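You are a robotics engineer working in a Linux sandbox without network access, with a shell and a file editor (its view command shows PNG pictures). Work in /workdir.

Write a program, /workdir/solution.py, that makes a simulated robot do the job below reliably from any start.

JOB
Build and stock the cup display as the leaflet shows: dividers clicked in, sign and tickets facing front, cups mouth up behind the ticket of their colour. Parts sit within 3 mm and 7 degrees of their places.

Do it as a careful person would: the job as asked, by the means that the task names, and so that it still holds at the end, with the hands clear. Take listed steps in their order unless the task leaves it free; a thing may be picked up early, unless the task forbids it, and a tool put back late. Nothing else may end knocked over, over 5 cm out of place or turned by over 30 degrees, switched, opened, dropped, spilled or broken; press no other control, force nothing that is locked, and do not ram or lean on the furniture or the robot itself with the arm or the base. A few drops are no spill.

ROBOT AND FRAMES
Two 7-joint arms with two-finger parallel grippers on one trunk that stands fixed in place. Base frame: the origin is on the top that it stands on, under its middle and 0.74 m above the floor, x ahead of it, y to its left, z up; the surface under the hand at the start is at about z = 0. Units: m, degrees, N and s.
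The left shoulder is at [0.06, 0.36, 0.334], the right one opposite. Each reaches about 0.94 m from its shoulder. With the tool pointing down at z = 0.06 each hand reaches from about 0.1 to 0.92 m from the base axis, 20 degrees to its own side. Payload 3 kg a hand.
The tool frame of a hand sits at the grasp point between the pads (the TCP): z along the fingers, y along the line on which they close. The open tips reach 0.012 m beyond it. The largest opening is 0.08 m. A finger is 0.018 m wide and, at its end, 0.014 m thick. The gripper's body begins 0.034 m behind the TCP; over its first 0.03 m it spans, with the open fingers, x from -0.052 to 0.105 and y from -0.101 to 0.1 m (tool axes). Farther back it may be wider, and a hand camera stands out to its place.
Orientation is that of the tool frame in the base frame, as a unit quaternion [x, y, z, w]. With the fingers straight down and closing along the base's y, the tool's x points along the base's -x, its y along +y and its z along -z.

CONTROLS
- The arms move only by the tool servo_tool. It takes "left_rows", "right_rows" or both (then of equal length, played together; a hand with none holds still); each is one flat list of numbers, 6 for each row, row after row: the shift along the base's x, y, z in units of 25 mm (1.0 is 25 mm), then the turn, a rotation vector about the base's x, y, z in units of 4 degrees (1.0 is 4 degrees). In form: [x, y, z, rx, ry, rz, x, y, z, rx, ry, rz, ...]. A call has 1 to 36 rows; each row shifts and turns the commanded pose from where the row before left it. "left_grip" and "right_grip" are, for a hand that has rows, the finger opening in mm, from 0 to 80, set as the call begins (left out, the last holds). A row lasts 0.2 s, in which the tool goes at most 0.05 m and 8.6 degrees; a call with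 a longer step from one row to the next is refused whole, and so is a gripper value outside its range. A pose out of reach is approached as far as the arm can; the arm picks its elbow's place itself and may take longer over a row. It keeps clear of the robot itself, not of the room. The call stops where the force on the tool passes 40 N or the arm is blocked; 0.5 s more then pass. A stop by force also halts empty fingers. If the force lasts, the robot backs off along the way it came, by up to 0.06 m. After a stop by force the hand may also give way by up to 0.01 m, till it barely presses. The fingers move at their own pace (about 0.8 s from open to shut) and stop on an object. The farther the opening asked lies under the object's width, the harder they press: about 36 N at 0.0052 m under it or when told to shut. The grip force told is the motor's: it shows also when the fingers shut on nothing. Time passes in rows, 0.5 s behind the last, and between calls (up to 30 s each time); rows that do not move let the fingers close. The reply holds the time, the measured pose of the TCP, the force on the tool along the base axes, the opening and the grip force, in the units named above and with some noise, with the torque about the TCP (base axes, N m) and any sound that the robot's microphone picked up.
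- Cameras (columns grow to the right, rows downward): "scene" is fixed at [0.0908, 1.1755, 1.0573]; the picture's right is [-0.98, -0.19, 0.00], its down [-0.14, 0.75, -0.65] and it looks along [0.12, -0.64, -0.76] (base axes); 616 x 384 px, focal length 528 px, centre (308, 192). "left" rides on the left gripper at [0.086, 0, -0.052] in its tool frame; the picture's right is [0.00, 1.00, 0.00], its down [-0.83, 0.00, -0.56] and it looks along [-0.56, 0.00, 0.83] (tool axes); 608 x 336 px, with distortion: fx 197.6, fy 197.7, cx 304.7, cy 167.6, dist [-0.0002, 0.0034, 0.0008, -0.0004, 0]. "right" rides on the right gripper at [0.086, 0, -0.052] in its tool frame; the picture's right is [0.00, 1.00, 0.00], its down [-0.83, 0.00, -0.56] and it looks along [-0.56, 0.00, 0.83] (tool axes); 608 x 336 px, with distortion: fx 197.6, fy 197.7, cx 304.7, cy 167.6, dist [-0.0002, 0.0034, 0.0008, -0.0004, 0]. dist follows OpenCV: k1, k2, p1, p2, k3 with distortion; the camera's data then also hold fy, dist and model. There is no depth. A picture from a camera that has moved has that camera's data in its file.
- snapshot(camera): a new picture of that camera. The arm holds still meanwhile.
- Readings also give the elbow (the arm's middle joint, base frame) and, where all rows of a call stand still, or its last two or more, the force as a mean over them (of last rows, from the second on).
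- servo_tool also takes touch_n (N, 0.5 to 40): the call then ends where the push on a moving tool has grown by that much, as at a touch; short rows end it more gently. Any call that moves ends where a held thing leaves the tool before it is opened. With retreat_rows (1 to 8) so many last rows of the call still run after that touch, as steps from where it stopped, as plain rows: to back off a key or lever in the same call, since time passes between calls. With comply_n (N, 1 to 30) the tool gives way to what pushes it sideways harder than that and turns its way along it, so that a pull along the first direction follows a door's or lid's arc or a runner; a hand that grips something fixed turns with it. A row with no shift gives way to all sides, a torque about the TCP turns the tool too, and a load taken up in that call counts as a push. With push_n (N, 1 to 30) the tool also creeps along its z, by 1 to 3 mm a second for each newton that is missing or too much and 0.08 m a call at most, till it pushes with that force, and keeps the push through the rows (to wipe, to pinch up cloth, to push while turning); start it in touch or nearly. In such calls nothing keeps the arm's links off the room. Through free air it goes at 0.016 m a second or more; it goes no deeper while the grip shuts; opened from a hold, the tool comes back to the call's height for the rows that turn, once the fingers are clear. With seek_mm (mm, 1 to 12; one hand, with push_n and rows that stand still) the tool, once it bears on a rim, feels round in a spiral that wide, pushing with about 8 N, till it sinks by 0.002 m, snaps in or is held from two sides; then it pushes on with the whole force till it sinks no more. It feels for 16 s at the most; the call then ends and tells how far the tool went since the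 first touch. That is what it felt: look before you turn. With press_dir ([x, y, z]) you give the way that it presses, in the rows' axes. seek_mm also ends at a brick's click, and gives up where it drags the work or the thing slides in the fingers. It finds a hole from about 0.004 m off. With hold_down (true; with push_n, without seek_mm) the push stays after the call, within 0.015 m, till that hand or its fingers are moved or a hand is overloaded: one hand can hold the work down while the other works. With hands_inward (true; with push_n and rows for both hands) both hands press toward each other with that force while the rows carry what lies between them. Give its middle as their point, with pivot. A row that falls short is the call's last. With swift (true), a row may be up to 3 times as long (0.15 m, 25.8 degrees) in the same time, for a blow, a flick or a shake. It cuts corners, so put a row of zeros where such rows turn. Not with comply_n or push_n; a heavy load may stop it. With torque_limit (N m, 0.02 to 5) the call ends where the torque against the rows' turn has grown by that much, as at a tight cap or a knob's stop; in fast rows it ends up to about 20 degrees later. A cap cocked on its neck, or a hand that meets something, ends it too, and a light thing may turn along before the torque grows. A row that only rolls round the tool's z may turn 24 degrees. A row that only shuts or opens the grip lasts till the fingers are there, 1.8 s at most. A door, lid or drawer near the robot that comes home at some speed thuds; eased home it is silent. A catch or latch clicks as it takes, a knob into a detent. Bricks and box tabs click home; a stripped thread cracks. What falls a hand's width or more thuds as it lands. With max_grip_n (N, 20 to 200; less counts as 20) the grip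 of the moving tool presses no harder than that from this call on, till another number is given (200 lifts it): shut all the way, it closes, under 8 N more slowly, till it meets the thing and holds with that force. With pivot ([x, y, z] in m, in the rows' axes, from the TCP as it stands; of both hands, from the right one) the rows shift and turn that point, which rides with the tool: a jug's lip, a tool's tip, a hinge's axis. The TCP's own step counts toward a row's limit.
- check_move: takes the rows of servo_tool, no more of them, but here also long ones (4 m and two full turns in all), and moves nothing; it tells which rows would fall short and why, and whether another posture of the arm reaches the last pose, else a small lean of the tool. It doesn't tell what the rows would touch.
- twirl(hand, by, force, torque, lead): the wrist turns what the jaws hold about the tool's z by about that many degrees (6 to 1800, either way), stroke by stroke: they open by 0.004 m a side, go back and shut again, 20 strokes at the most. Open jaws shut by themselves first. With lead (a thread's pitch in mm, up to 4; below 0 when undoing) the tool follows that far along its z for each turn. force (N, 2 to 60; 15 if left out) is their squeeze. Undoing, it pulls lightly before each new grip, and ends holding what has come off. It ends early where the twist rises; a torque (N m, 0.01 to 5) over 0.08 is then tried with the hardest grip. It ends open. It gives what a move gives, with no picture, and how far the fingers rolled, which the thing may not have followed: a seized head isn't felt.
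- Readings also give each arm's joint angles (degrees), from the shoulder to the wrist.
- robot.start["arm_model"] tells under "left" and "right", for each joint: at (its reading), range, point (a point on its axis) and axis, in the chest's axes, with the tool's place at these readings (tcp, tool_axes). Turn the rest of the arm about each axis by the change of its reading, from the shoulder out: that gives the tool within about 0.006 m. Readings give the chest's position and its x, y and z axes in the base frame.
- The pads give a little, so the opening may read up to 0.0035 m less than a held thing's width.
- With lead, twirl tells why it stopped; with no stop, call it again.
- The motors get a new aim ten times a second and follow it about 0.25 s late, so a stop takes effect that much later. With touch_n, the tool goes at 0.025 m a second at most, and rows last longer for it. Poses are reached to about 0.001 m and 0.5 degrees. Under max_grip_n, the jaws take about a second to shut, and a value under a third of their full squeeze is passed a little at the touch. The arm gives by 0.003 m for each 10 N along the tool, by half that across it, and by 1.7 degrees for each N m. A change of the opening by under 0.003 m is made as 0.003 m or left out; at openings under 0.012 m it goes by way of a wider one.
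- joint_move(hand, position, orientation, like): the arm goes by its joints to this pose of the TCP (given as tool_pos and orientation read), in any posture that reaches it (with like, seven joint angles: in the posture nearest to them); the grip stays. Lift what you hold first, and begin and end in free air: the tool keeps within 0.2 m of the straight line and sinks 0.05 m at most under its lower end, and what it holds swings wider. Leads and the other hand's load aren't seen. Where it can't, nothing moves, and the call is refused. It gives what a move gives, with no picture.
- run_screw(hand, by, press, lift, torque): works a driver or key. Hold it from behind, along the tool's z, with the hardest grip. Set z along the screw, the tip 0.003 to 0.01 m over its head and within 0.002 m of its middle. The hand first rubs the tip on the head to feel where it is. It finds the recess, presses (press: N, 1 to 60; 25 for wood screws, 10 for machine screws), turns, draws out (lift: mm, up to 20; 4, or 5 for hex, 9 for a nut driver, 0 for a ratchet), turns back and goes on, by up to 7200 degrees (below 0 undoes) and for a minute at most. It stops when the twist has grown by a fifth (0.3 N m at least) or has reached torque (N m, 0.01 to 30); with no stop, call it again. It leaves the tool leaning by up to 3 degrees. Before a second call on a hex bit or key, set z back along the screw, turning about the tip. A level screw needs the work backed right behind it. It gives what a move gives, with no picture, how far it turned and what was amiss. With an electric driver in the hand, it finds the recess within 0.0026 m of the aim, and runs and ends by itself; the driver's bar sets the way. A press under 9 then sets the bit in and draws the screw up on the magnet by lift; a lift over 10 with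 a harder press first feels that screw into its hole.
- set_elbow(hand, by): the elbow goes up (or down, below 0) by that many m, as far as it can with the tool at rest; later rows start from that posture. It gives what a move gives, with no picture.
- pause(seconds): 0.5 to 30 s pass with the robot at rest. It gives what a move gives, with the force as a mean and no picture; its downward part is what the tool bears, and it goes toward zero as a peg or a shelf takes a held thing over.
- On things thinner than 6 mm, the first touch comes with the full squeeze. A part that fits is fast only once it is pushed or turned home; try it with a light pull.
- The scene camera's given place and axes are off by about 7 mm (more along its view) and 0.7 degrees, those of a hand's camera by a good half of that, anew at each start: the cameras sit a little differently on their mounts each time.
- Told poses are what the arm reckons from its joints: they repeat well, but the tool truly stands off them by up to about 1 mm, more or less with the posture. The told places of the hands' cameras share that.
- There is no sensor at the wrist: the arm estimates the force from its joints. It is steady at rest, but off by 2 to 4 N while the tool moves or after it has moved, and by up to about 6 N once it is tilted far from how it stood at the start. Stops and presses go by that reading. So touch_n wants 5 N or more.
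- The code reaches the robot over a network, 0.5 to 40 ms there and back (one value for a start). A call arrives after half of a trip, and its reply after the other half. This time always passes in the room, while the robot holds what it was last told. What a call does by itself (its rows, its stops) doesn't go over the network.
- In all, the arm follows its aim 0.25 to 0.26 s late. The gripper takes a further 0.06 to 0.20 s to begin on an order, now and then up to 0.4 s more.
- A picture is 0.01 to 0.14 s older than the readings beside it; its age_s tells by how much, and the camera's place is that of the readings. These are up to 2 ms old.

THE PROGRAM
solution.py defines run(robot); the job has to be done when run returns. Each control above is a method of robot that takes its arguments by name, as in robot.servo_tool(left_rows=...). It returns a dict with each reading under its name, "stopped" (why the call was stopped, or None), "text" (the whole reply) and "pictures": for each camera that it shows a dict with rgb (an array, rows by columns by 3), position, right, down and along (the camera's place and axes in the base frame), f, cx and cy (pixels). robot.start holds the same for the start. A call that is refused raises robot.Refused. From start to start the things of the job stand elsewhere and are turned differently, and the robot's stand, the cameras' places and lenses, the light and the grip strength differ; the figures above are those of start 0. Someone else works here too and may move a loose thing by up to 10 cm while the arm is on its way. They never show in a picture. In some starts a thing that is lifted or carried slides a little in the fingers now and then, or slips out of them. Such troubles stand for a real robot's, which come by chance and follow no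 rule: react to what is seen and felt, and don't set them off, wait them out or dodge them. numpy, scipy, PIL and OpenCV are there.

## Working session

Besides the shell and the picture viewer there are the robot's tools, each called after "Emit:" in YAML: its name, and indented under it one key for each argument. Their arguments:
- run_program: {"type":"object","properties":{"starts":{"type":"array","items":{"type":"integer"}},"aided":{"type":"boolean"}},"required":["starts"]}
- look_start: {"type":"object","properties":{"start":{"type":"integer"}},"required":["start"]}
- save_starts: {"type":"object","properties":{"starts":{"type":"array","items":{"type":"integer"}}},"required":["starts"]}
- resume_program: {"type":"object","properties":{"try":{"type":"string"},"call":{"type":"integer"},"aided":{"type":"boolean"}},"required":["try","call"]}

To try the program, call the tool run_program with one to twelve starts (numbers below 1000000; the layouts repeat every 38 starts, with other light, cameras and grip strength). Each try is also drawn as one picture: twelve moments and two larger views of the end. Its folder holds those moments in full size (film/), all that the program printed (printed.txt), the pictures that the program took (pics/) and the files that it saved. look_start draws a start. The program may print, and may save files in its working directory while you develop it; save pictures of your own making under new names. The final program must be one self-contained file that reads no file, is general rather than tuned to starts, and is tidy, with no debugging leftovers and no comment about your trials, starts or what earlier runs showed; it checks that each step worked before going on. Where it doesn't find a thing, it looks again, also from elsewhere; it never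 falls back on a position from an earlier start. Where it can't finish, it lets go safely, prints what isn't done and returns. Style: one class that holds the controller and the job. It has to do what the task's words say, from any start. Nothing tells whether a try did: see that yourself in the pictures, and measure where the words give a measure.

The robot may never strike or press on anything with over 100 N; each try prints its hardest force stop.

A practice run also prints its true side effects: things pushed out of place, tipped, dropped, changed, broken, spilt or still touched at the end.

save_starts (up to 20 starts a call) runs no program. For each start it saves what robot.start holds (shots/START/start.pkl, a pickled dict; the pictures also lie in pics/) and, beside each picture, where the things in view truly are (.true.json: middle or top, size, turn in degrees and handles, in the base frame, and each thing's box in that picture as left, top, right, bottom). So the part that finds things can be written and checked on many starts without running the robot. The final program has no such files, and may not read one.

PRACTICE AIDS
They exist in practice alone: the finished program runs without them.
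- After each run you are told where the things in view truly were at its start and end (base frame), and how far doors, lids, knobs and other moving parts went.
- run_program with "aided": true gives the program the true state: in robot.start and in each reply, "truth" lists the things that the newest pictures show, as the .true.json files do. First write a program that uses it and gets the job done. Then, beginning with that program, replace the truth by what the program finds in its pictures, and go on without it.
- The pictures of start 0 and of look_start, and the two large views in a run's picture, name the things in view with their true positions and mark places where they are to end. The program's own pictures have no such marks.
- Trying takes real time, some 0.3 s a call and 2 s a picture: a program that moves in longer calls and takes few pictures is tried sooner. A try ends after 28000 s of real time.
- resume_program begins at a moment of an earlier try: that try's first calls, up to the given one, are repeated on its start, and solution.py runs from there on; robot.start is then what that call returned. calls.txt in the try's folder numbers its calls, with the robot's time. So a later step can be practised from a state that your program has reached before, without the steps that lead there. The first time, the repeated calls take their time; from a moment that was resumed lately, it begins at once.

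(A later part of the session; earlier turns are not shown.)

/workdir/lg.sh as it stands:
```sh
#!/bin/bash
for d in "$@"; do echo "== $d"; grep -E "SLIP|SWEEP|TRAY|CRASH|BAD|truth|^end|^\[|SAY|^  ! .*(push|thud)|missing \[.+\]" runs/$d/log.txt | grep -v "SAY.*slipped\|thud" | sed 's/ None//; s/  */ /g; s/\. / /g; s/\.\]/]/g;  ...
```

Emit:
run_program:
  starts: [120,121,122,123,124,125,126,127,128,129,130,131]
  aided: true

```text
start 120: the program ran to its end; ended at 1059 s after 717 calls; force stops 0; side effects: none; picture: runs/062_start120/film.png
truly, at the start (base frame, m): front stop middle [0.232, -0.264, 0.03], turned -92.0 degrees; red price ticket middle [0.182, -0.331, 0.023], turned -92.0 degrees; small red cup middle [0.35, -0.34, 0.03], turned -90.0 degrees; small red cup middle [0.445, -0.442, 0.03], turned -120.0 degrees; front stop middle [0.23, -0.332, 0.03], turned -92.0 degrees; yellow price ticket middle [0.179, -0.399, 0.023], turned -92.0 degrees; small yellow cup middle [0.335, -0.477, 0.03], turned -81.0 degrees; small yellow cup middle [0.462, -0.24, 0.03], turned -69.0 degrees; front stop middle [0.227, -0.4, 0.03], turned -92.0 degrees; small green cup middle [0.327, -0.249, 0.03], turned -41.0 degrees; small green cup middle [0.445, -0.332, 0.03], turned -64.0 degrees; header sign middle [0.462, 0.217, 0.08], turned -101.0 degrees; lane divider middle [0.284, 0.085, 0.023], turned -92.0 degrees; lane divider middle [0.307, 0.152, 0.004], turned 97.0 degrees; lane divider middle [0.301, 0.214, 0.023], turned -96.0 degrees; lantern post middle [0.441, -0.578, 0.079], turned 90.0 degrees
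truly, at the end (base frame, m): front stop middle [0.226, 0.001, 0.031], turned -90.0 degrees; red price ticket middle [0.204, 0.0, 0.024], turned -90.0 degrees; small red cup middle [0.267, 0.0, 0.036], turned 150.0 degrees; small red cup middle [0.337, 0.0, 0.036], turned -120.0 degrees; front stop middle [0.226, -0.069, 0.031], turned -90.0 degrees; yellow price ticket middle [0.204, -0.07, 0.024], turned -90.0 degrees; small yellow cup middle [0.267, -0.071, 0.036], turned -110.0 degrees; small yellow cup middle [0.337, -0.07, 0.036], turned 170.0 degrees; front stop middle [0.226, -0.14, 0.031], turned -90.0 degrees; green price ticket middle [0.204, -0.14, 0.024], turned -90.0 degrees; small green cup middle [0.267, -0.14, 0.036], turned -164.0 degrees; small green cup middle [0.337, -0.139, 0.036], turned -156.0 degrees; header sign middle [0.381, -0.069, 0.081], turned -90.0 degrees; lane divider middle [0.302, -0.105, 0.029], turned -90.0 degrees; lane divider middle [0.302, 0.035, 0.029], turned -90.0 degrees; lane divider middle [0.302, -0.175, 0.029], turned -90.0 degrees

start 121: the program ran to its end; ended at 1036 s after 687 calls; force stops 0; side effects: none; picture: runs/062_start121/film.png
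truly, at the start (base frame, m): front stop middle [0.248, -0.174, 0.03], turned -102.0 degrees; red price ticket middle [0.187, -0.23, 0.023], turned -102.0 degrees; small red cup middle [0.325, -0.231, 0.03], turned -77.0 degrees; small red cup middle [0.544, -0.242, 0.03], turned -82.0 degrees; front stop middle [0.234, -0.24, 0.03], turned -102.0 degrees; yellow price ticket middle [0.172, -0.297, 0.023], turned -102.0 degrees; small yellow cup middle [0.434, -0.336, 0.03], turned -41.0 degrees; small yellow cup middle [0.478, -0.124, 0.03], turned 60.0 degrees; front stop middle [0.219, -0.307, 0.03], turned -102.0 degrees; green price ticket middle [0.201, -0.164, 0.023], turned -102.0 degrees; small green cup middle [0.36, -0.136, 0.03], turned 93.0 degrees; small green cup middle [0.44, -0.242, 0.03], turned -88.0 degrees; header sign middle [0.466, 0.223, 0.08], turned -98.0 degrees; lane divider middle [0.221, 0.195, 0.023], turned -78.0 degrees; lane divider middle [0.306, 0.262, 0.023], turned -95.0 degrees; lane divider middle [0.246, 0.316, 0.023], turned -86.0 degrees
truly, at the end (base frame, m): front stop middle [0.226, 0.1, 0.031], turned -90.0 degrees; red price ticket middle [0.204, 0.1, 0.024], turned -90.0 degrees; small red cup middle [0.267, 0.1, 0.036], turned 162.0 degrees; small red cup middle [0.336, 0.099, 0.036], turned 151.0 degrees; front stop middle [0.226, 0.03, 0.031], turned -90.0 degrees; yellow price ticket middle [0.204, 0.03, 0.024], turned -90.0 degrees; small yellow cup middle [0.337, 0.03, 0.036], turned -162.0 degrees; small yellow cup middle [0.267, 0.03, 0.036], turned -60.0 degrees; front stop middle [0.226, -0.04, 0.031], turned -90.0 degrees; green price ticket middle [0.204, -0.04, 0.024], turned -90.0 degrees;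 small green cup middle [0.267, -0.041, 0.036], turned -29.0 degrees; small green cup middle [0.338, -0.04, 0.036], turned 151.0 degrees; header sign middle [0.381, 0.03, 0.081], turned -90.0 degrees; lane divider middle [0.302, -0.005, 0.029], turned -90.0 degrees; lane divider middle [0.302, -0.075, 0.029], turned -90.0 degrees; lane divider middle [0.302, 0.065, 0.029], turned -90.0 degrees

start 122: the program ran to its end; ended at 1017 s after 665 calls; force stops 0; side effects: none; picture: runs/062_start122/film.png
truly, at the start (base frame, m): front stop middle [0.217, 0.198, 0.03], turned -123.0 degrees; red price ticket middle [0.139, 0.166, 0.023], turned -123.0 degrees; small red cup middle [0.346, 0.159, 0.03], turned -95.0 degrees; small red cup middle [0.476, 0.038, 0.03], turned -104.0 degrees; front stop middle [0.18, 0.14, 0.03], turned -123.0 degrees; yellow price ticket middle [0.103, 0.109, 0.023], turned -123.0 degrees; small yellow cup middle [0.306, 0.018, 0.03], turned -80.0 degrees; small yellow cup middle [0.456, 0.317, 0.03], turned 110.0 degrees; front stop middle [0.143, 0.083, 0.03], turned -123.0 degrees; green price ticket middle [0.176, 0.223, 0.023], turned -123.0 degrees; small green cup middle [0.35, 0.248, 0.03], turned -40.0 degrees; small green cup middle [0.486, 0.188, 0.03], turned -77.0 degrees; header sign middle [0.418, 0.728, 0.08], turned -78.0 degrees; lane divider middle [0.175, 0.609, 0.023], turned -73.0 degrees; lane divider middle [0.207, 0.661, 0.023], turned -88.0 degrees; lane divider middle [0.228, 0.711, 0.023], turned -103.0 degrees
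truly, at the end (base frame, m): front stop middle [0.226, 0.36, 0.031], turned -90.0 degrees; red price ticket middle [0.204, 0.5, 0.024], turned -90.0 degrees; small red cup middle [0.336, 0.5, 0.036], turned -38.0 degrees; small red cup middle [0.267, 0.5, 0.036], turned -73.0 degrees; front stop middle [0.226, 0.5, 0.031], turned -90.0 degrees; yellow price ticket middle [0.204, 0.429, 0.024], turned -90.0 degrees; small yellow cup middle [0.268, 0.431, 0.036], turned 157.0 degrees; small yellow cup middle [0.337, 0.43, 0.036], turned 167.0 degrees; front stop middle [0.226, 0.43, 0.031], turned -90.0 degrees; green price ticket middle [0.204, 0.36, 0.024], turned -90.0 degrees; small green cup middle [0.268, 0.361, 0.036], turned -162.0 degrees; small green cup middle [0.337, 0.361, 0.036], turned 164.0 degrees; header sign middle [0.382, 0.43, 0.081], turned -90.0 degrees; lane divider middle [0.302, 0.395, 0.029], turned -90.0 degrees; lane divider middle [0.302, 0.465, 0.029], turned -90.0 degrees; lane divider middle [0.302, 0.325, 0.029], turned -90.0 degrees

start 123: the program ran to its end; ended at 933 s after 608 calls; force stops 0; side effects: none; picture: runs/062_start123/film.png
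truly, at the start (base frame, m): front stop middle [0.175, -0.052, 0.03], turned -59.0 degrees; red price ticket middle [0.169, -0.135, 0.023], turned -59.0 degrees; small red cup middle [0.365, -0.141, 0.03], turned -87.0 degrees; small red cup middle [0.544, -0.174, 0.03], turned -143.0 degrees; front stop middle [0.21, -0.11, 0.03], turned -59.0 degrees; yellow price ticket middle [0.204, -0.193, 0.023], turned -59.0 degrees; small yellow cup middle [0.341, -0.231, 0.03], turned -71.0 degrees; small yellow cup middle [0.464, -0.045, 0.03], turned -105.0 degrees; front stop middle [0.245, -0.169, 0.03], turned -59.0 degrees; green price ticket middle [0.134, -0.077, 0.023], turned -59.0 degrees; small green cup middle [0.35, -0.052, 0.03], turned -40.0 degrees; small green cup middle [0.446, -0.146, 0.03], turned -86.0 degrees; header sign middle [0.435, 0.44, 0.08], turned -105.0 degrees; lane divider middle [0.272, 0.294, 0.023], turned -82.0 degrees; lane divider middle [0.26, 0.352, 0.023], turned -99.0 degrees; lane divider middle [0.275, 0.41, 0.023], turned -93.0 degrees
truly, at the end (base frame, m): front stop middle [0.226, 0.199, 0.031], turned -90.0 degrees; red price ticket middle [0.204, 0.2, 0.024], turned -90.0 degrees; small red cup middle [0.266, 0.2, 0.036], turned 153.0 degrees; small red cup middle [0.337, 0.199, 0.036], turned 98.0 degrees; front stop middle [0.226, 0.13, 0.031], turned -90.0 degrees; yellow price ticket middle [0.204, 0.129, 0.024], turned -90.0 degrees; small yellow cup middle [0.337, 0.131, 0.036], turned 169.0 degrees; small yellow cup middle [0.267, 0.13, 0.036], turned 136.0 degrees; front stop middle [0.226, 0.059, 0.031], turned -90.0 degrees; green price ticket middle [0.204, 0.06, 0.024], turned -90.0 degrees; small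 green cup middle [0.337, 0.06, 0.036], turned -161.0 degrees; small green cup middle [0.267, 0.059, 0.036], turned 156.0 degrees; header sign middle [0.381, 0.13, 0.081], turned -90.0 degrees; lane divider middle [0.302, 0.025, 0.029], turned -90.0 degrees; lane divider middle [0.302, 0.095, 0.029], turned -90.0 degrees; lane divider middle [0.302, 0.165, 0.029], turned -90.0 degrees

start 124: the program ran to its end; ended at 1325 s after 895 calls; force stops 0; side effects: none; picture: runs/062_start124/film.png
truly, at the start (base frame, m): front stop middle [0.232, 0.237, 0.03], turned -88.0 degrees; red price ticket middle [0.186, 0.167, 0.023], turned -88.0 degrees; small red cup middle [0.353, 0.159, 0.03], turned -93.0 degrees; small red cup middle [0.439, 0.055, 0.03], turned -98.0 degrees; front stop middle [0.234, 0.169, 0.03], turned -88.0 degrees; small yellow cup middle [0.348, 0.059, 0.03], turned -86.0 degrees; small yellow cup middle [0.509, 0.355, 0.03], turned -91.0 degrees; front stop middle [0.237, 0.101, 0.03], turned -88.0 degrees; green price ticket middle [0.184, 0.235, 0.023], turned -88.0 degrees; small green cup middle [0.35, 0.248, 0.03], turned -40.0 degrees; small green cup middle [0.475, 0.255, 0.03], turned -74.0 degrees; header sign middle [0.487, 0.619, 0.08], turned -95.0 degrees; lane divider middle [0.297, 0.593, 0.023], turned -87.0 degrees; lane divider middle [0.355, 0.646, 0.023], turned -88.0 degrees; lane divider middle [0.194, 0.628, 0.023], turned -92.0 degrees; lane divider middle [0.15, 0.766, 0.023], turned -121.0 degrees
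truly, at the end (base frame, m): front stop middle [0.226, 0.36, 0.031], turned -90.0 degrees; red price ticket middle [0.204, 0.499, 0.024], turned -90.0 degrees; small red cup middle [0.337, 0.501, 0.036], turned -63.0 degrees; small red cup middle [0.266, 0.501, 0.036], turned 51.0 degrees; front stop middle [0.226, 0.5, 0.031], turned -90.0 degrees; yellow price ticket middle [0.204, 0.429, 0.024], turned -90.0 degrees; small yellow cup middle [0.267, 0.432, 0.036], turned 151.0 degrees; small yellow cup middle [0.337, 0.431, 0.036], turned -2.0 degrees; front stop middle [0.226, 0.43, 0.031], turned -90.0 degrees; green price ticket middle [0.204, 0.359, 0.024], turned -90.0 degrees; small green cup middle [0.337, 0.361, 0.036], turned -161.0 degrees; small green cup middle [0.267, 0.361, 0.036], turned 166.0 degrees; header sign middle [0.381, 0.43, 0.081], turned -90.0 degrees; lane divider middle [0.302, 0.395, 0.029], turned -90.0 degrees; lane divider middle [0.302, 0.465, 0.029], turned -90.0 degrees; lane divider middle [0.302, 0.535, 0.029], turned -90.0 degrees

start 125: the program ran to its end; ended at 1013 s after 659 calls; force stops 0; side effects: none; picture: runs/062_start125/film.png
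truly, at the start (base frame, m): front stop middle [0.142, 0.156, 0.03], turned -95.0 degrees; red price ticket middle [0.088, 0.093, 0.023], turned -95.0 degrees; small red cup middle [0.249, 0.038, 0.03], turned -74.0 degrees; small red cup middle [0.558, -0.095, 0.03], turned -89.0 degrees; front stop middle [0.136, 0.089, 0.03], turned -95.0 degrees; yellow price ticket middle [0.082, 0.025, 0.023], turned -95.0 degrees; small yellow cup middle [0.217, -0.167, 0.03], turned -37.0 degrees; small yellow cup middle [0.453, 0.07, 0.03], turned -86.0 degrees; front stop middle [0.13, 0.021, 0.03], turned -95.0 degrees; green price ticket middle [0.094, 0.161, 0.023], turned -95.0 degrees; small green cup middle [0.348, 0.016, 0.03], turned -37.0 degrees; small green cup middle [0.432, -0.096, 0.03], turned -82.0 degrees; header sign middle [0.482, 0.486, 0.08], turned -83.0 degrees; lane divider middle [0.276, 0.41, 0.023], turned -85.0 degrees; lane divider middle [0.152, 0.469, 0.023], turned -89.0 degrees; lane divider middle [0.313, 0.482, 0.023], turned -74.0 degrees
truly, at the end (base frame, m): front stop middle [0.226, 0.23, 0.031], turned -90.0 degrees; red price ticket middle [0.204, 0.3, 0.024], turned -90.0 degrees; small red cup middle [0.337, 0.3, 0.036], turned 166.0 degrees; small red cup middle [0.267, 0.301, 0.036], turned 150.0 degrees; front stop middle [0.226, 0.16, 0.031], turned -90.0 degrees; yellow price ticket middle [0.204, 0.23, 0.024], turned -90.0 degrees; small yellow cup middle [0.338, 0.231, 0.036], turned -37.0 degrees; small yellow cup middle [0.267, 0.23, 0.036], turned 155.0 degrees; front stop middle [0.226, 0.3, 0.031], turned -90.0 degrees; green price ticket middle [0.204, 0.16, 0.024], turned -90.0 degrees; small green cup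 middle [0.267, 0.161, 0.036], turned -158.0 degrees; small green cup middle [0.337, 0.16, 0.036], turned 159.0 degrees; header sign middle [0.381, 0.23, 0.081], turned -90.0 degrees; lane divider middle [0.302, 0.265, 0.029], turned -90.0 degrees; lane divider middle [0.302, 0.335, 0.029], turned -90.0 degrees; lane divider middle [0.302, 0.125, 0.029], turned -90.0 degrees

start 126: the program ran to its end; ended at 1635 s after 1091 calls; force stops 0; side effects: none; picture: runs/062_start126/film.png
truly, at the start (base frame, m): front stop middle [0.246, -0.172, 0.03], turned -95.0 degrees; red price ticket middle [0.192, -0.235, 0.023], turned -95.0 degrees; small red cup middle [0.314, -0.24, 0.03], turned -93.0 degrees; small red cup middle [0.458, -0.336, 0.03], turned -138.0 degrees; front stop middle [0.239, -0.24, 0.03], turned -95.0 degrees; yellow price ticket middle [0.185, -0.303, 0.023], turned -95.0 degrees; small yellow cup middle [0.36, -0.331, 0.03], turned -72.0 degrees; small yellow cup middle [0.45, -0.099, 0.03], turned -88.0 degrees; front stop middle [0.233, -0.307, 0.03], turned -95.0 degrees; green price ticket middle [0.198, -0.167, 0.023], turned -95.0 degrees; small green cup middle [0.337, -0.15, 0.03], turned -38.0 degrees; small green cup middle [0.436, -0.225, 0.03], turned -86.0 degrees; header sign middle [0.426, 0.32, 0.08], turned -101.0 degrees; lane divider middle [0.258, 0.202, 0.023], turned -65.0 degrees; lane divider middle [0.275, 0.258, 0.023], turned -90.0 degrees; lane divider middle [0.292, 0.297, 0.004], turned -85.0 degrees
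truly, at the end (base frame, m): front stop middle [0.226, 0.1, 0.031], turned -90.0 degrees; red price ticket middle [0.204, 0.1, 0.024], turned -90.0 degrees; small red cup middle [0.268, 0.1, 0.036], turned 147.0 degrees; small red cup middle [0.337, 0.1, 0.036], turned 103.0 degrees; front stop middle [0.226, 0.03, 0.031], turned -90.0 degrees; yellow price ticket middle [0.204, 0.03, 0.024], turned -90.0 degrees; small yellow cup middle [0.267, 0.03, 0.036], turned 168.0 degrees; small yellow cup middle [0.337, 0.03, 0.036], turned 151.0 degrees; front stop middle [0.227, -0.04, 0.031], turned -90.0 degrees; green price ticket middle [0.204, -0.04, 0.024], turned -90.0 degrees; small green cup middle [0.267, -0.04, 0.036], turned -160.0 degrees; small green cup middle [0.337, -0.041, 0.036], turned 156.0 degrees; header sign middle [0.381, 0.03, 0.081], turned -90.0 degrees; lane divider middle [0.303, -0.075, 0.029], turned -90.0 degrees; lane divider middle [0.302, -0.005, 0.029], turned -90.0 degrees; lane divider middle [0.302, 0.065, 0.029], turned -90.0 degrees

start 127: the program ran to its end; ended at 889 s after 601 calls; force stops 0; side effects: none; picture: runs/062_start127/film.png
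truly, at the start (base frame, m): front stop middle [0.246, -0.165, 0.03], turned -83.0 degrees; red price ticket middle [0.207, -0.239, 0.023], turned -83.0 degrees; small red cup middle [0.35, -0.24, 0.03], turned -90.0 degrees; small red cup middle [0.552, -0.319, 0.03], turned -126.0 degrees; front stop middle [0.254, -0.233, 0.03], turned -83.0 degrees; yellow price ticket middle [0.215, -0.306, 0.023], turned -83.0 degrees; small yellow cup middle [0.424, -0.339, 0.03], turned -47.0 degrees; small yellow cup middle [0.444, -0.153, 0.03], turned -90.0 degrees; front stop middle [0.263, -0.3, 0.03], turned -83.0 degrees; green price ticket middle [0.198, -0.171, 0.023], turned -83.0 degrees; small green cup middle [0.35, -0.152, 0.03], turned -40.0 degrees; small green cup middle [0.546, -0.198, 0.03], turned -51.0 degrees; header sign middle [0.456, 0.213, 0.08], turned -90.0 degrees; lane divider middle [0.17, 0.22, 0.023], turned -88.0 degrees; lane divider middle [0.34, 0.21, 0.023], turned -122.0 degrees; lane divider middle [0.232, 0.306, 0.023], turned -76.0 degrees
truly, at the end (base frame, m): front stop middle [0.227, 0.1, 0.031], turned -90.0 degrees; red price ticket middle [0.205, 0.101, 0.024], turned -90.0 degrees; small red cup middle [0.267, 0.099, 0.036], turned 148.0 degrees; small red cup middle [0.337, 0.102, 0.036], turned 112.0 degrees; front stop middle [0.226, 0.031, 0.031], turned -90.0 degrees; yellow price ticket middle [0.205, 0.031, 0.024], turned -90.0 degrees; small yellow cup middle [0.266, 0.029, 0.036], turned -167.0 degrees; small yellow cup middle [0.337, 0.03, 0.036], turned 146.0 degrees; front stop middle [0.226, -0.039, 0.031], turned -90.0 degrees; green price ticket middle [0.205, -0.039, 0.024], turned -90.0 degrees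; small green cup middle [0.267, -0.041, 0.036], turned -163.0 degrees; small green cup middle [0.337, -0.041, 0.036], turned -172.0 degrees; header sign middle [0.381, 0.031, 0.081], turned -90.0 degrees; lane divider middle [0.303, 0.136, 0.029], turned -90.0 degrees; lane divider middle [0.303, -0.004, 0.029], turned -90.0 degrees; lane divider middle [0.302, -0.074, 0.029], turned -90.0 degrees

start 128: the program ran to its end; ended at 963 s after 642 calls; force stops 0; side effects: none; picture: runs/062_start128/film.png
truly, at the start (base frame, m): front stop middle [0.192, -0.055, 0.03], turned -97.0 degrees; red price ticket middle [0.136, -0.117, 0.023], turned -97.0 degrees; small red cup middle [0.35, -0.14, 0.03], turned -90.0 degrees; small red cup middle [0.452, -0.254, 0.03], turned -106.0 degrees; front stop middle [0.184, -0.123, 0.03], turned -97.0 degrees; yellow price ticket middle [0.128, -0.184, 0.023], turned -97.0 degrees; small yellow cup middle [0.335, -0.25, 0.03], turned -92.0 degrees; small yellow cup middle [0.475, -0.035, 0.03], turned 148.0 degrees; front stop middle [0.176, -0.19, 0.03], turned -97.0 degrees; green price ticket middle [0.145, -0.049, 0.023], turned -97.0 degrees; small green cup middle [0.35, -0.052, 0.03], turned -40.0 degrees; small green cup middle [0.45, -0.157, 0.03], turned -68.0 degrees; header sign middle [0.512, 0.379, 0.08], turned -80.0 degrees; lane divider middle [0.277, 0.311, 0.023], turned -106.0 degrees; lane divider middle [0.317, 0.377, 0.023], turned -89.0 degrees; lane divider middle [0.31, 0.418, 0.023], turned -85.0 degrees
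truly, at the end (base frame, m): front stop middle [0.226, 0.2, 0.031], turned -90.0 degrees; red price ticket middle [0.204, 0.2, 0.024], turned -90.0 degrees; small red cup middle [0.267, 0.2, 0.036], turned 150.0 degrees; small red cup middle [0.337, 0.2, 0.036], turned 134.0 degrees; front stop middle [0.226, 0.13, 0.031], turned -90.0 degrees; yellow price ticket middle [0.204, 0.13, 0.024], turned -90.0 degrees; small yellow cup middle [0.267, 0.13, 0.036], turned -123.0 degrees; small yellow cup middle [0.336, 0.131, 0.036], turned 30.0 degrees; front stop middle [0.226, 0.06, 0.031], turned -90.0 degrees; green price ticket middle [0.205, 0.06, 0.024], turned -90.0 degrees; small green cup middle [0.267, 0.061, 0.036], turned -162.0 degrees; small green cup middle [0.337, 0.06, 0.036], turned 170.0 degrees; header sign middle [0.381, 0.13, 0.081], turned -90.0 degrees; lane divider middle [0.302, 0.095, 0.029], turned -90.0 degrees; lane divider middle [0.302, 0.165, 0.029], turned -90.0 degrees; lane divider middle [0.302, 0.235, 0.029], turned -90.0 degrees

start 129: the program ran to its end; ended at 1013 s after 661 calls; force stops 0; side effects: none; picture: runs/062_start129/film.png
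truly, at the start (base frame, m): front stop middle [0.199, 0.222, 0.03], turned -123.0 degrees; red price ticket middle [0.122, 0.191, 0.023], turned -123.0 degrees; small red cup middle [0.35, 0.16, 0.03], turned -90.0 degrees; small red cup middle [0.554, 0.132, 0.03], turned -140.0 degrees; front stop middle [0.162, 0.165, 0.03], turned -123.0 degrees; yellow price ticket middle [0.085, 0.134, 0.023], turned -123.0 degrees; small yellow cup middle [0.417, 0.056, 0.03], turned -93.0 degrees; small yellow cup middle [0.479, 0.285, 0.03], turned -71.0 degrees; front stop middle [0.126, 0.108, 0.03], turned -123.0 degrees; green price ticket middle [0.159, 0.248, 0.023], turned -123.0 degrees; small green cup middle [0.328, 0.238, 0.03], turned 85.0 degrees; small green cup middle [0.438, 0.188, 0.03], turned -55.0 degrees; header sign middle [0.481, 0.538, 0.08], turned -71.0 degrees; lane divider middle [0.274, 0.603, 0.023], turned -105.0 degrees; lane divider middle [0.326, 0.665, 0.023], turned -96.0 degrees; lane divider middle [0.262, 0.705, 0.023], turned -92.0 degrees
truly, at the end (base frame, m): front stop middle [0.226, 0.36, 0.031], turned -90.0 degrees; red price ticket middle [0.204, 0.5, 0.024], turned -90.0 degrees; small red cup middle [0.336, 0.5, 0.036], turned -30.0 degrees; small red cup middle [0.267, 0.499, 0.036], turned 165.0 degrees; front stop middle [0.226, 0.43, 0.031], turned -90.0 degrees; yellow price ticket middle [0.204, 0.43, 0.024], turned -90.0 degrees; small yellow cup middle [0.268, 0.431, 0.036], turned 144.0 degrees; small yellow cup middle [0.336, 0.431, 0.036], turned -41.0 degrees; front stop middle [0.226, 0.5, 0.031], turned -90.0 degrees; green price ticket middle [0.204, 0.36, 0.024], turned -90.0 degrees; small green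 cup middle [0.268, 0.36, 0.036], turned -35.0 degrees; small green cup middle [0.337, 0.359, 0.036], turned -174.0 degrees; header sign middle [0.381, 0.431, 0.081], turned -90.0 degrees; lane divider middle [0.302, 0.465, 0.029], turned -90.0 degrees; lane divider middle [0.302, 0.535, 0.029], turned -90.0 degrees; lane divider middle [0.302, 0.325, 0.029], turned -90.0 degrees

start 130: the program ran to its end; ended at 971 s after 633 calls; force stops 0; side effects: none; picture: runs/062_start130/film.png
truly, at the start (base frame, m): front stop middle [0.155, 0.107, 0.03], turned -58.0 degrees; red price ticket middle [0.15, 0.024, 0.023], turned -58.0 degrees; small red cup middle [0.35, 0.06, 0.03], turned -90.0 degrees; small red cup middle [0.527, 0.022, 0.03], turned -85.0 degrees; front stop middle [0.191, 0.05, 0.03], turned -58.0 degrees; yellow price ticket middle [0.187, -0.033, 0.023], turned -58.0 degrees; small yellow cup middle [0.359, -0.061, 0.03], turned 81.0 degrees; small yellow cup middle [0.46, 0.168, 0.03], turned 77.0 degrees; front stop middle [0.227, -0.008, 0.03], turned -58.0 degrees; green price ticket middle [0.114, 0.082, 0.023], turned -58.0 degrees; small green cup middle [0.35, 0.148, 0.03], turned -40.0 degrees; small green cup middle [0.436, 0.033, 0.03], turned -66.0 degrees; header sign middle [0.422, 0.639, 0.08], turned -109.0 degrees; lane divider middle [0.266, 0.492, 0.023], turned -99.0 degrees; lane divider middle [0.248, 0.562, 0.023], turned -94.0 degrees; lane divider middle [0.24, 0.608, 0.023], turned -84.0 degrees
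truly, at the end (base frame, m): front stop middle [0.225, 0.329, 0.031], turned -90.0 degrees; red price ticket middle [0.203, 0.4, 0.024], turned -90.0 degrees; small red cup middle [0.267, 0.401, 0.036], turned 151.0 degrees; small red cup middle [0.338, 0.4, 0.036], turned -86.0 degrees; front stop middle [0.226, 0.259, 0.031], turned -90.0 degrees; yellow price ticket middle [0.203, 0.329, 0.024], turned -90.0 degrees; small yellow cup middle [0.267, 0.331, 0.036], turned -39.0 degrees; small yellow cup middle [0.337, 0.331, 0.036], turned -44.0 degrees; front stop middle [0.225, 0.4, 0.031], turned -90.0 degrees; green price ticket middle [0.204, 0.259, 0.024], turned -90.0 degrees; small green cup middle [0.338, 0.261, 0.036], turned -160.0 degrees; small green cup middle [0.267, 0.261, 0.036], turned 173.0 degrees; header sign middle [0.381, 0.33, 0.081], turned -90.0 degrees; lane divider middle [0.301, 0.365, 0.029], turned -90.0 degrees; lane divider middle [0.301, 0.435, 0.029], turned -90.0 degrees; lane divider middle [0.302, 0.225, 0.029], turned -90.0 degrees

start 131: the program ran to its end; ended at 1076 s after 702 calls; force stops 0; side effects: none; picture: runs/062_start131/film.png
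truly, at the start (base frame, m): front stop middle [0.131, -0.062, 0.03], turned -76.0 degrees; red price ticket middle [0.101, -0.14, 0.023], turned -76.0 degrees; small red cup middle [0.251, -0.05, 0.03], turned -77.0 degrees; small red cup middle [0.439, -0.236, 0.03], turned -94.0 degrees; front stop middle [0.148, -0.128, 0.03], turned -76.0 degrees; yellow price ticket middle [0.118, -0.206, 0.023], turned -76.0 degrees; small yellow cup middle [0.275, -0.217, 0.03], turned -55.0 degrees; small yellow cup middle [0.449, -0.011, 0.03], turned -96.0 degrees; front stop middle [0.164, -0.194, 0.03], turned -76.0 degrees; green price ticket middle [0.084, -0.074, 0.023], turned -76.0 degrees; small green cup middle [0.35, -0.052, 0.03], turned -40.0 degrees; small green cup middle [0.448, -0.111, 0.03], turned -69.0 degrees; header sign middle [0.431, 0.4, 0.08], turned -71.0 degrees; lane divider middle [0.245, 0.297, 0.023], turned -88.0 degrees; lane divider middle [0.25, 0.353, 0.023], turned -74.0 degrees; lane divider middle [0.266, 0.408, 0.023], turned -96.0 degrees
truly, at the end (base frame, m): front stop middle [0.226, 0.13, 0.031], turned -90.0 degrees; red price ticket middle [0.204, 0.2, 0.024], turned -90.0 degrees; small red cup middle [0.337, 0.2, 0.036], turned 163.0 degrees; small red cup middle [0.267, 0.201, 0.036], turned 144.0 degrees; front stop middle [0.226, 0.2, 0.031], turned -90.0 degrees; yellow price ticket middle [0.204, 0.13, 0.024], turned -90.0 degrees; small yellow cup middle [0.337, 0.129, 0.036], turned 90.0 degrees; small yellow cup middle [0.267, 0.132, 0.036], turned 144.0 degrees; front stop middle [0.226, 0.06, 0.031], turned -90.0 degrees; green price ticket middle [0.204, 0.06, 0.024], turned -90.0 degrees; small green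 cup middle [0.337, 0.06, 0.036], turned -161.0 degrees; small green cup middle [0.267, 0.06, 0.036], turned 169.0 degrees; header sign middle [0.381, 0.13, 0.081], turned -90.0 degrees; lane divider middle [0.302, 0.025, 0.029], turned -90.0 degrees; lane divider middle [0.302, 0.095, 0.029], turned -90.0 degrees; lane divider middle [0.302, 0.165, 0.029], turned -90.0 degrees
```

```bash
cd /workdir; for d in runs/062_start*; do echo "== $d $(tail -1 $d/log.txt) | $(grep -c 'placed divider' $d/log.txt) div"; grep -E "SAY|BAD|CRASH|SWEEP|TRAY|    truth|False $|REVIEW \[\(" $d/log.txt | grep -v "built and stocked" | sed 's/  */ /g; s/SAY Setback://' | cut -c1-130; done
```

```text
== runs/062_start120 end 1059.4 1492 placed 17 | 4 div
 a sign does not show where it was.
REVIEW [('s', '[1.1,2.1,0.0] y0 t1')] open 0 seen 16
== runs/062_start121 end 1035.8 1524 placed 17 | 4 div
 a divider slipped out of the right hand.
== runs/062_start122 end 1017.2 1610 placed 17 | 4 div
 a divider slipped out of the left hand.
== runs/062_start123 end 932.9 1382 placed 17 | 4 div
== runs/062_start124 end 1324.8 1986 placed 16 | 4 div
 the divider did not meet the end of its slot.
 the ticket jams in its slot.
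 a cup does not show where it was.
 truth cup red [361. 102. 30.] (-93.0, 0) off 58.4 now 1.0
REVIEW [('s', '[-0.3,2.4,0.0] y-0 t2')] open 1 seen 15
 no way to bring a cup to its place.
 no way to bring a cup to its place.
 no way to bring a cup to its place.
 no way to bring a cup to its place.
 no way to bring a cup to its place.
 no way to bring a cup to its place.
 no way to bring a cup to its place.
 no way to bring a cup to its place.
REVIEW [('s', '[-0.3,2.4,0.0] y-0 t2')] open 1 seen 15
SAY Not done: yellow cup.
== runs/062_start125 end 1012.8 1455 placed 17 | 4 div
 the right hand missed a ticket.
== runs/062_start126 end 1634.8 2260 placed 16 | 3 div
 the left hand missed the divider in the other hand.
 the left hand missed the divider in the other hand.
 the left hand missed the divider in the other hand.
 the left hand missed the divider in the other hand.
 the left hand missed the divider in the other hand.
 the left hand missed the divider in the other hand.
 the left hand missed the divider in the other hand.
 the left hand missed the divider in the other hand.
REVIEW [('s', '[-0.2,2.2,0.0] y-0 t1')] open 0 seen 16
SAY Not done: divider.
== runs/062_start127 end 889.3 1307 placed 17 | 4 div
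REVIEW [('s', '[0.9,1.8,0.0] y-0 t2')] open 0 seen 16
== runs/062_start128 end 963.4 1413 placed 17 | 4 div
== runs/062_start129 end 1012.8 1518 placed 17 | 4 div
 placed cup [1.9,-0.9,0.0] y0 t0 fit [ 1.8 -0.6 0. ] share 0.80 False 
REVIEW [('s', '[0.8,1.9,0.0] y-0 t1')] open 0 seen 16
== runs/062_start130 end 971.2 1468 placed 17 | 4 div
 a ticket slipped out of the right hand.
 truth ticket red [151. 25. 23.] (-58.0, 0) off 241.2 now 0.3
REVIEW [('s', '[-0.7,2.0,0.0] y-0 t1')] open 0 seen 16
== runs/062_start131 end 1075.7 1602 placed 17 | 4 div
 a ticket slipped out of the left hand.
 truth ticket green [124. -62. 20.] (-69.0, 90) off 208.1 now 1.5
 a cup does not show where it was.
 truth cup yellow [ 243. -171. 30.] (-57.0, 0) off 55.1 now 0.6
```

```bash
cd /workdir; grep -n "" runs/062_start126/log.txt | sed -n '1p;22,62p' | sed 's/  */ /g' | cut -c1-230; echo; grep -n -E "^\[.*cup|placed cup|REVIEW|sign" runs/062_start124/log.txt | sed 's/  */ /g' | cut -c1-150
```

```text
1:SURVEY tray [302.2 30.2] 0.03 missing [] maxerr 0.9 unmatched 1 fixtures 83 lying 2 84s 265r
22:[232s 428r] divider [291.8 296.1] r w46 lean96 at[0,-10,-1] op60 -> w4 lean24 at[40,0,14] op78 to [302.1 65.2] side1 c0.9
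23: seen divider [-0.1,-0.0,0.0] y-0 t96 share 0.85
24: feel True left 4.1 [(0.1, 3)]
25: feel True [8.6 0.4 1. ] [(0.0, 8)]
26: feel False [-3. -0.9 4.5] []
27: along False [ 0.4 -0.7 4.8]
28: feel True [ 0.3 0.4 10.5] [(0.3, 6)]
29: feel True left 5.6 [(0.2, 6)]
30: press 67.9 [-3 0 16] 
31: press 67.0 [-4 1 19] ['heard: snap']
32: placed divider [-0.1,-0.2,0.0] y-0 t0 fit [0. 0. 0.] share 0.85 True 
33:[315s 541r] divider [212.2 375.5] r w46 lean96 at[-30,-10,-1] op60 -> w4 lean0 at[40,0,21] op62 to [302.1 135.2] side1 c3.4
34: seen divider ? share 0.80
35: feel True left 4.2 [(0.1, 3)]
36: ! l [419.2 155.9 275.1] e [0. 0. 0.] [0. 0. 0.] F [-1 2 -1] w 62.2 stopped in row 15 (left hand): the force on the tool changed by as much as was asked; the commanded pose now l 
37:SAY Setback: the left hand missed the divider in the other hand.
38: RECOVER 357s Setback: the left hand missed the divider in the other hand. [('r', array([350. , 156.8, 234.3]), np.float64(44.9))]
39: feel False left 2.9 []
40: close divider 2 [211. 376.] [([211, 376, 4], 96, 0.86)]
41: missing []
42:[414s 655r] divider [210.7 375.9] r w46 lean96 at[-30,-10,-1] op60 -> w4 lean0 at[40,0,21] op62 to [302.1 135.2] side1 c3.5
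43: seen divider ? share 0.80
44: feel True left 4.1 [(0.1, 5)]
45: ! l [419.2 155. 273. ] e [0. 0. 0.] [0. 0. 0.] F [-1 1 -1] w 61.9 stopped in row 14 (left hand): the force on the tool changed by as much as was asked; the commanded pose now l 
46:SAY Setback: the left hand missed the divider in the other hand.
47: RECOVER 460s Setback: the left hand missed the divider in the other hand. [('r', array([349.5, 156.6, 233.6]), np.float64(44.9))]
48: feel False left 3.2 []
49: close divider 2 [210. 376.] [([210, 376, 4], 96, 0.91)]
50: missing []
51:[510s 764r] divider [210. 376.4] r w46 lean96 at[-30,-10,-1] op60 -> w4 lean0 at[40,0,21] op62 to [302.1 135.2] side1 c3.6
52: seen divider ? share 0.80
53: feel True left 4.2 [(0.1, 2)]
54: ! l [418.6 155.8 274.3] e [0. 0. 0.] [0. 0. 0.] F [-1 2 -1] w 61.9 stopped in row 14 (left hand): the force on the tool changed by as much as was asked; the commanded pose now l 
55:SAY Setback: the left hand missed the divider in the other hand.
56: RECOVER 560s Setback: the left hand missed the divider in the other hand. [('r', array([349.6, 156.6, 234.4]), np.float64(44.9))]
57: feel False left 3.6 []
58: close divider 2 [211. 377.] [([210, 377, 4], 96, 0.86)]
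59: missing []
60:[618s 888r] divider [210. 376.7] r w46 lean96 at[-30,-10,-1] op60 -> w4 lean0 at[40,0,21] op62 to [302.1 135.2] side1 c3.5
61: seen divider ? share 0.80
62: feel True left 3.9 [(0.1, 3)]

110:[894s 1363r] cup red [439.8 55.4] l w3 lean8 at[-18,-18,22] op13 to [267.2 500.1] side0 c2.2
113: placed cup [1.5,-0.2,0.0] y0 t0 fit [ 1. -1. 0.] share 0.81 True 
114:[938s 1423r] cup yellow [348.2 59. ] r w3 lean17 at[-6,25,22] op13 to [267.4 430.1] side0 c1.5
117: placed cup [-1.5,-1.3,0.0] y0 t0 fit [-1.8 -0.5 0. ] share 0.84 True 
118:[978s 1480r] cup green [475.5 256.2] r w3 lean8 at[-6,25,22] op13 to [267.5 360.1] side0 c0.4
121: placed cup [-0.5,-0.9,0.0] y0 t0 fit [-0.9 0. 0. ] share 0.90 True 
122:[1010s 1533r] cup red [353.5 159.9] l w3 lean8 at[18,-18,22] op13 to [337.2 500.2] side0 c1.4
127:[1033s 1562r] cup red [362. 102.] l w3 lean8 at[18,-18,22] op13 to [337.2 500.2] side0 c1.1
130: placed cup [0.2,0.8,0.0] y0 t0 fit [0.8 0.2 0. ] share 0.89 True 
131:[1067s 1616r] cup yellow [508.6 355.3] l w3 lean8 at[6,-25,22] op13 to [337.4 430.2] side0 c1.2
134: placed cup [0.8,0.4,0.0] y0 t0 fit [ 0.6 -0.6 0. ] share 0.88 True 
135:[1096s 1660r] cup green [351.6 248.1] r w3 lean8 at[-6,25,22] op13 to [337.5 360.2] side0 c1.0
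138: placed cup [-0.4,-0.8,0.0] y0 t0 fit [-0.7 -0.1 0. ] share 0.93 True 
139:REVIEW [] open 0 seen 15
140:[1144s 1720r] sign [488.7 620.4] l w4 lean0 at[70,0,60] op20 to [383.4 430.3] side1 c1.2
141: seen sign [-0.6,2.2,0.1] y0 t2 share 0.93
146: placed sign [-0.3,2.4,0.0] y-0 t2 fit [ 0.5 1.8 -0. ] share 0.07 True 
147:REVIEW [('s', '[-0.3,2.4,0.0] y-0 t2')] open 1 seen 15
170:REVIEW [('s', '[-0.3,2.4,0.0] y-0 t2')] open 1 seen 15
```

```bash
cd /workdir; ls runs/062_start126/film; awk '$2>330 && $2<362' runs/062_start126/calls.txt | tr '\n' ';'; grep -h -A4 -- "-> w4" runs/04[89]*/log.txt runs/05[0-5]*/log.txt runs/062*/log.txt | grep -E -- "-> w4|missed the" | sed -E 's/.*\] ([lr]) w46 lean[0-9]+ (at[^ ]*) op[0-9]+ -> w4 (lean[0-9]+ at[^ ]* op[0-9]+).*/\2 \3/' | tr '\n' ' ' | sed 's/ SAY Setback: the [a-z]* hand missed the divider in the other hand./!MISS/g' | sed 's/ at\[\(-\?[0-9]*\),-\?1[0-9]/\n\1/g' | sort | uniq -c | sort -k1nr | head -40
```

```text
00_0s.png
01_43s.png
02_79s.png
03_163s.png
04_252s.png
05_397s.png
06_549s.png
07_751s.png
08_923s.png
09_1140s.png
10_1339s.png
11_1635s.png
231 330.1 s servo_tool;232 331.7 s servo_tool;233 332.6 s servo_tool;234 333.3 s servo_tool;235 334.0 s servo_tool;236 335.6 s servo_tool;237 336.4 s servo_tool;238 337.9 s servo_tool;239 338.8 s servo_tool;240 340.0 s joint_move;241 341.0 s joint_move;242 342.5 s joint_move;243 345.1 s joint_move;244 347.1 s servo_tool;245 349.2 s joint_move;246 352.7 s servo_tool;247 354.8 s servo_tool;248 356.9 s joint_move;249 357.8 s servo_tool;250 358.7 s servo_tool;251 360.2 s servo_tool;252 361.1 s servo_tool;      5 -30,-1] lean0 at[40,0,21] op62!MISS
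      2 -42,-1] lean12 at[25,0,14] op62!MISS
      2 0,-1] lean24 at[40,0,14] op78
      1 -42,-1] lean12 at[25,0,14] op62!MISS 
      1 0,-1] lean36 at[40,0,14] op78
      1 15,-1] lean36 at[-25,0,21] op78
      1 30,-1] lean12 at[-40,0,14] op62
      1 30,0] lean12 at[-40,0,14] op62
      1 at[0,-8,0] lean24 at[-40,0,14] op20 at[14,-9,-3] lean12 at[-40,0,14] op20 at[0,-8,0] lean24 at[-40,0,14] op20 at[-15,-8,0] lean12 at[40,0,21] op20 at[-15,-8,0] lean24 at[25,0,21] op20 at[0,-8,0] lean24 at[40,0,14] op20 at[0,-8,0] lean24 at[-40,0,14] op20 at[0,-8,0] lean36 at[-40,0,21] op20 at[0,-8,0] lean24 at[40,0,14] op20 at[-30,-8,0] lean36 at[25,0,14] op20 at[0,-8,0] lean36 at[-40,0,21] op20 at[0,8,0] lean36 at[-40,0,21] op20 at[0,8,0] lean36 at[-40,0,21] op20 at[-30,8,0] lean36 at[25,0,21] op20 at[0,-8,0] lean24 at[-40,0,14] op20 at[0,-8,0] lean24 at[40,0,14] op20 at[-30,-8,0] lean36 at[25,0,14] op20!MISS at[30,-8,0] lean12 at[-25,0,21] op20 at[0,-8,0] lean24 at[40,0,14] op20!MISS at[42,-8,0] lean0 at[-25,0,21] op20 at[42,-8,0] lean0 at[-25,0,14] op20 at[0,-8,0] lean24 at[40,0,14] op20 at[0,-8,0] lean24 at[40,0,14] op20 at[0,-8,0] lean24 at[40,0,14] op20 at[0,-8,0] lean24 at[40,0,14] op20 at[0,-8,0] lean24 at[40,0,14] op20 at[14,-8,0] lean36 at[40,0,14] op34 at[42,-8,0] lean0 at[-25,0,14] op48 at[0,-8,0] lean24 at[40,0,14] op78 at[-30,-8,0] lean12 at[40,0,14] op62 at[-1,8,-1] lean24 at[40,0,14] op48 at[0,-8,0] lean24 at[-40,0,14] op78 at[-1,-8,-1] lean24 at[25,0,21] op48 at[-1,-8,-1] lean24 at[25,0,14] op48 at[-1,-8,-1] lean24 at[25,0,21] op48 at[-1,-8,-1] lean24 at[25,0,14] op48 at[-1,-8,-1] lean24 at[25,0,21] op48 at[15,8,-1] lean24 at[-25,0,14] op78 at[15,8,-1] lean24 at[-25,0,14] op78 at[42,8,-1] lean12 at[-25,0,14] op78 at[0,8,0] lean24 at[40,0,21] op34 at[0,-8,0] lean24 at[40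,0,14] op78 at[-30,-8,0] lean0 at[40,0,21] op62 at[0,8,-1] lean24 at[-40,0,14] op62 at[0,-8,0] lean24 at[40,0,14] op78 at[29,-8,-1] lean0 at[-40,0,14] op34 at[-42,-9,1] lean36 at[40,0,14] op62 at[-42,-7,1] lean36 at[40,0,14] op78 at[0,-8,0] lean36 at[-40,0,21] op78 at[15,-8,0] lean36 at[-40,0,14] op34 at[0,-8,0] lean24 at[40,0,14] op78 at[-15,-8,0] lean12 at[40,0,21] op34 at[-15,-8,0] lean12 at[25,0,21] op78 at[0,8,0] lean24 at[-40,0,14] op78 at[-15,-8,0] lean36 at[40,0,14] op34
```

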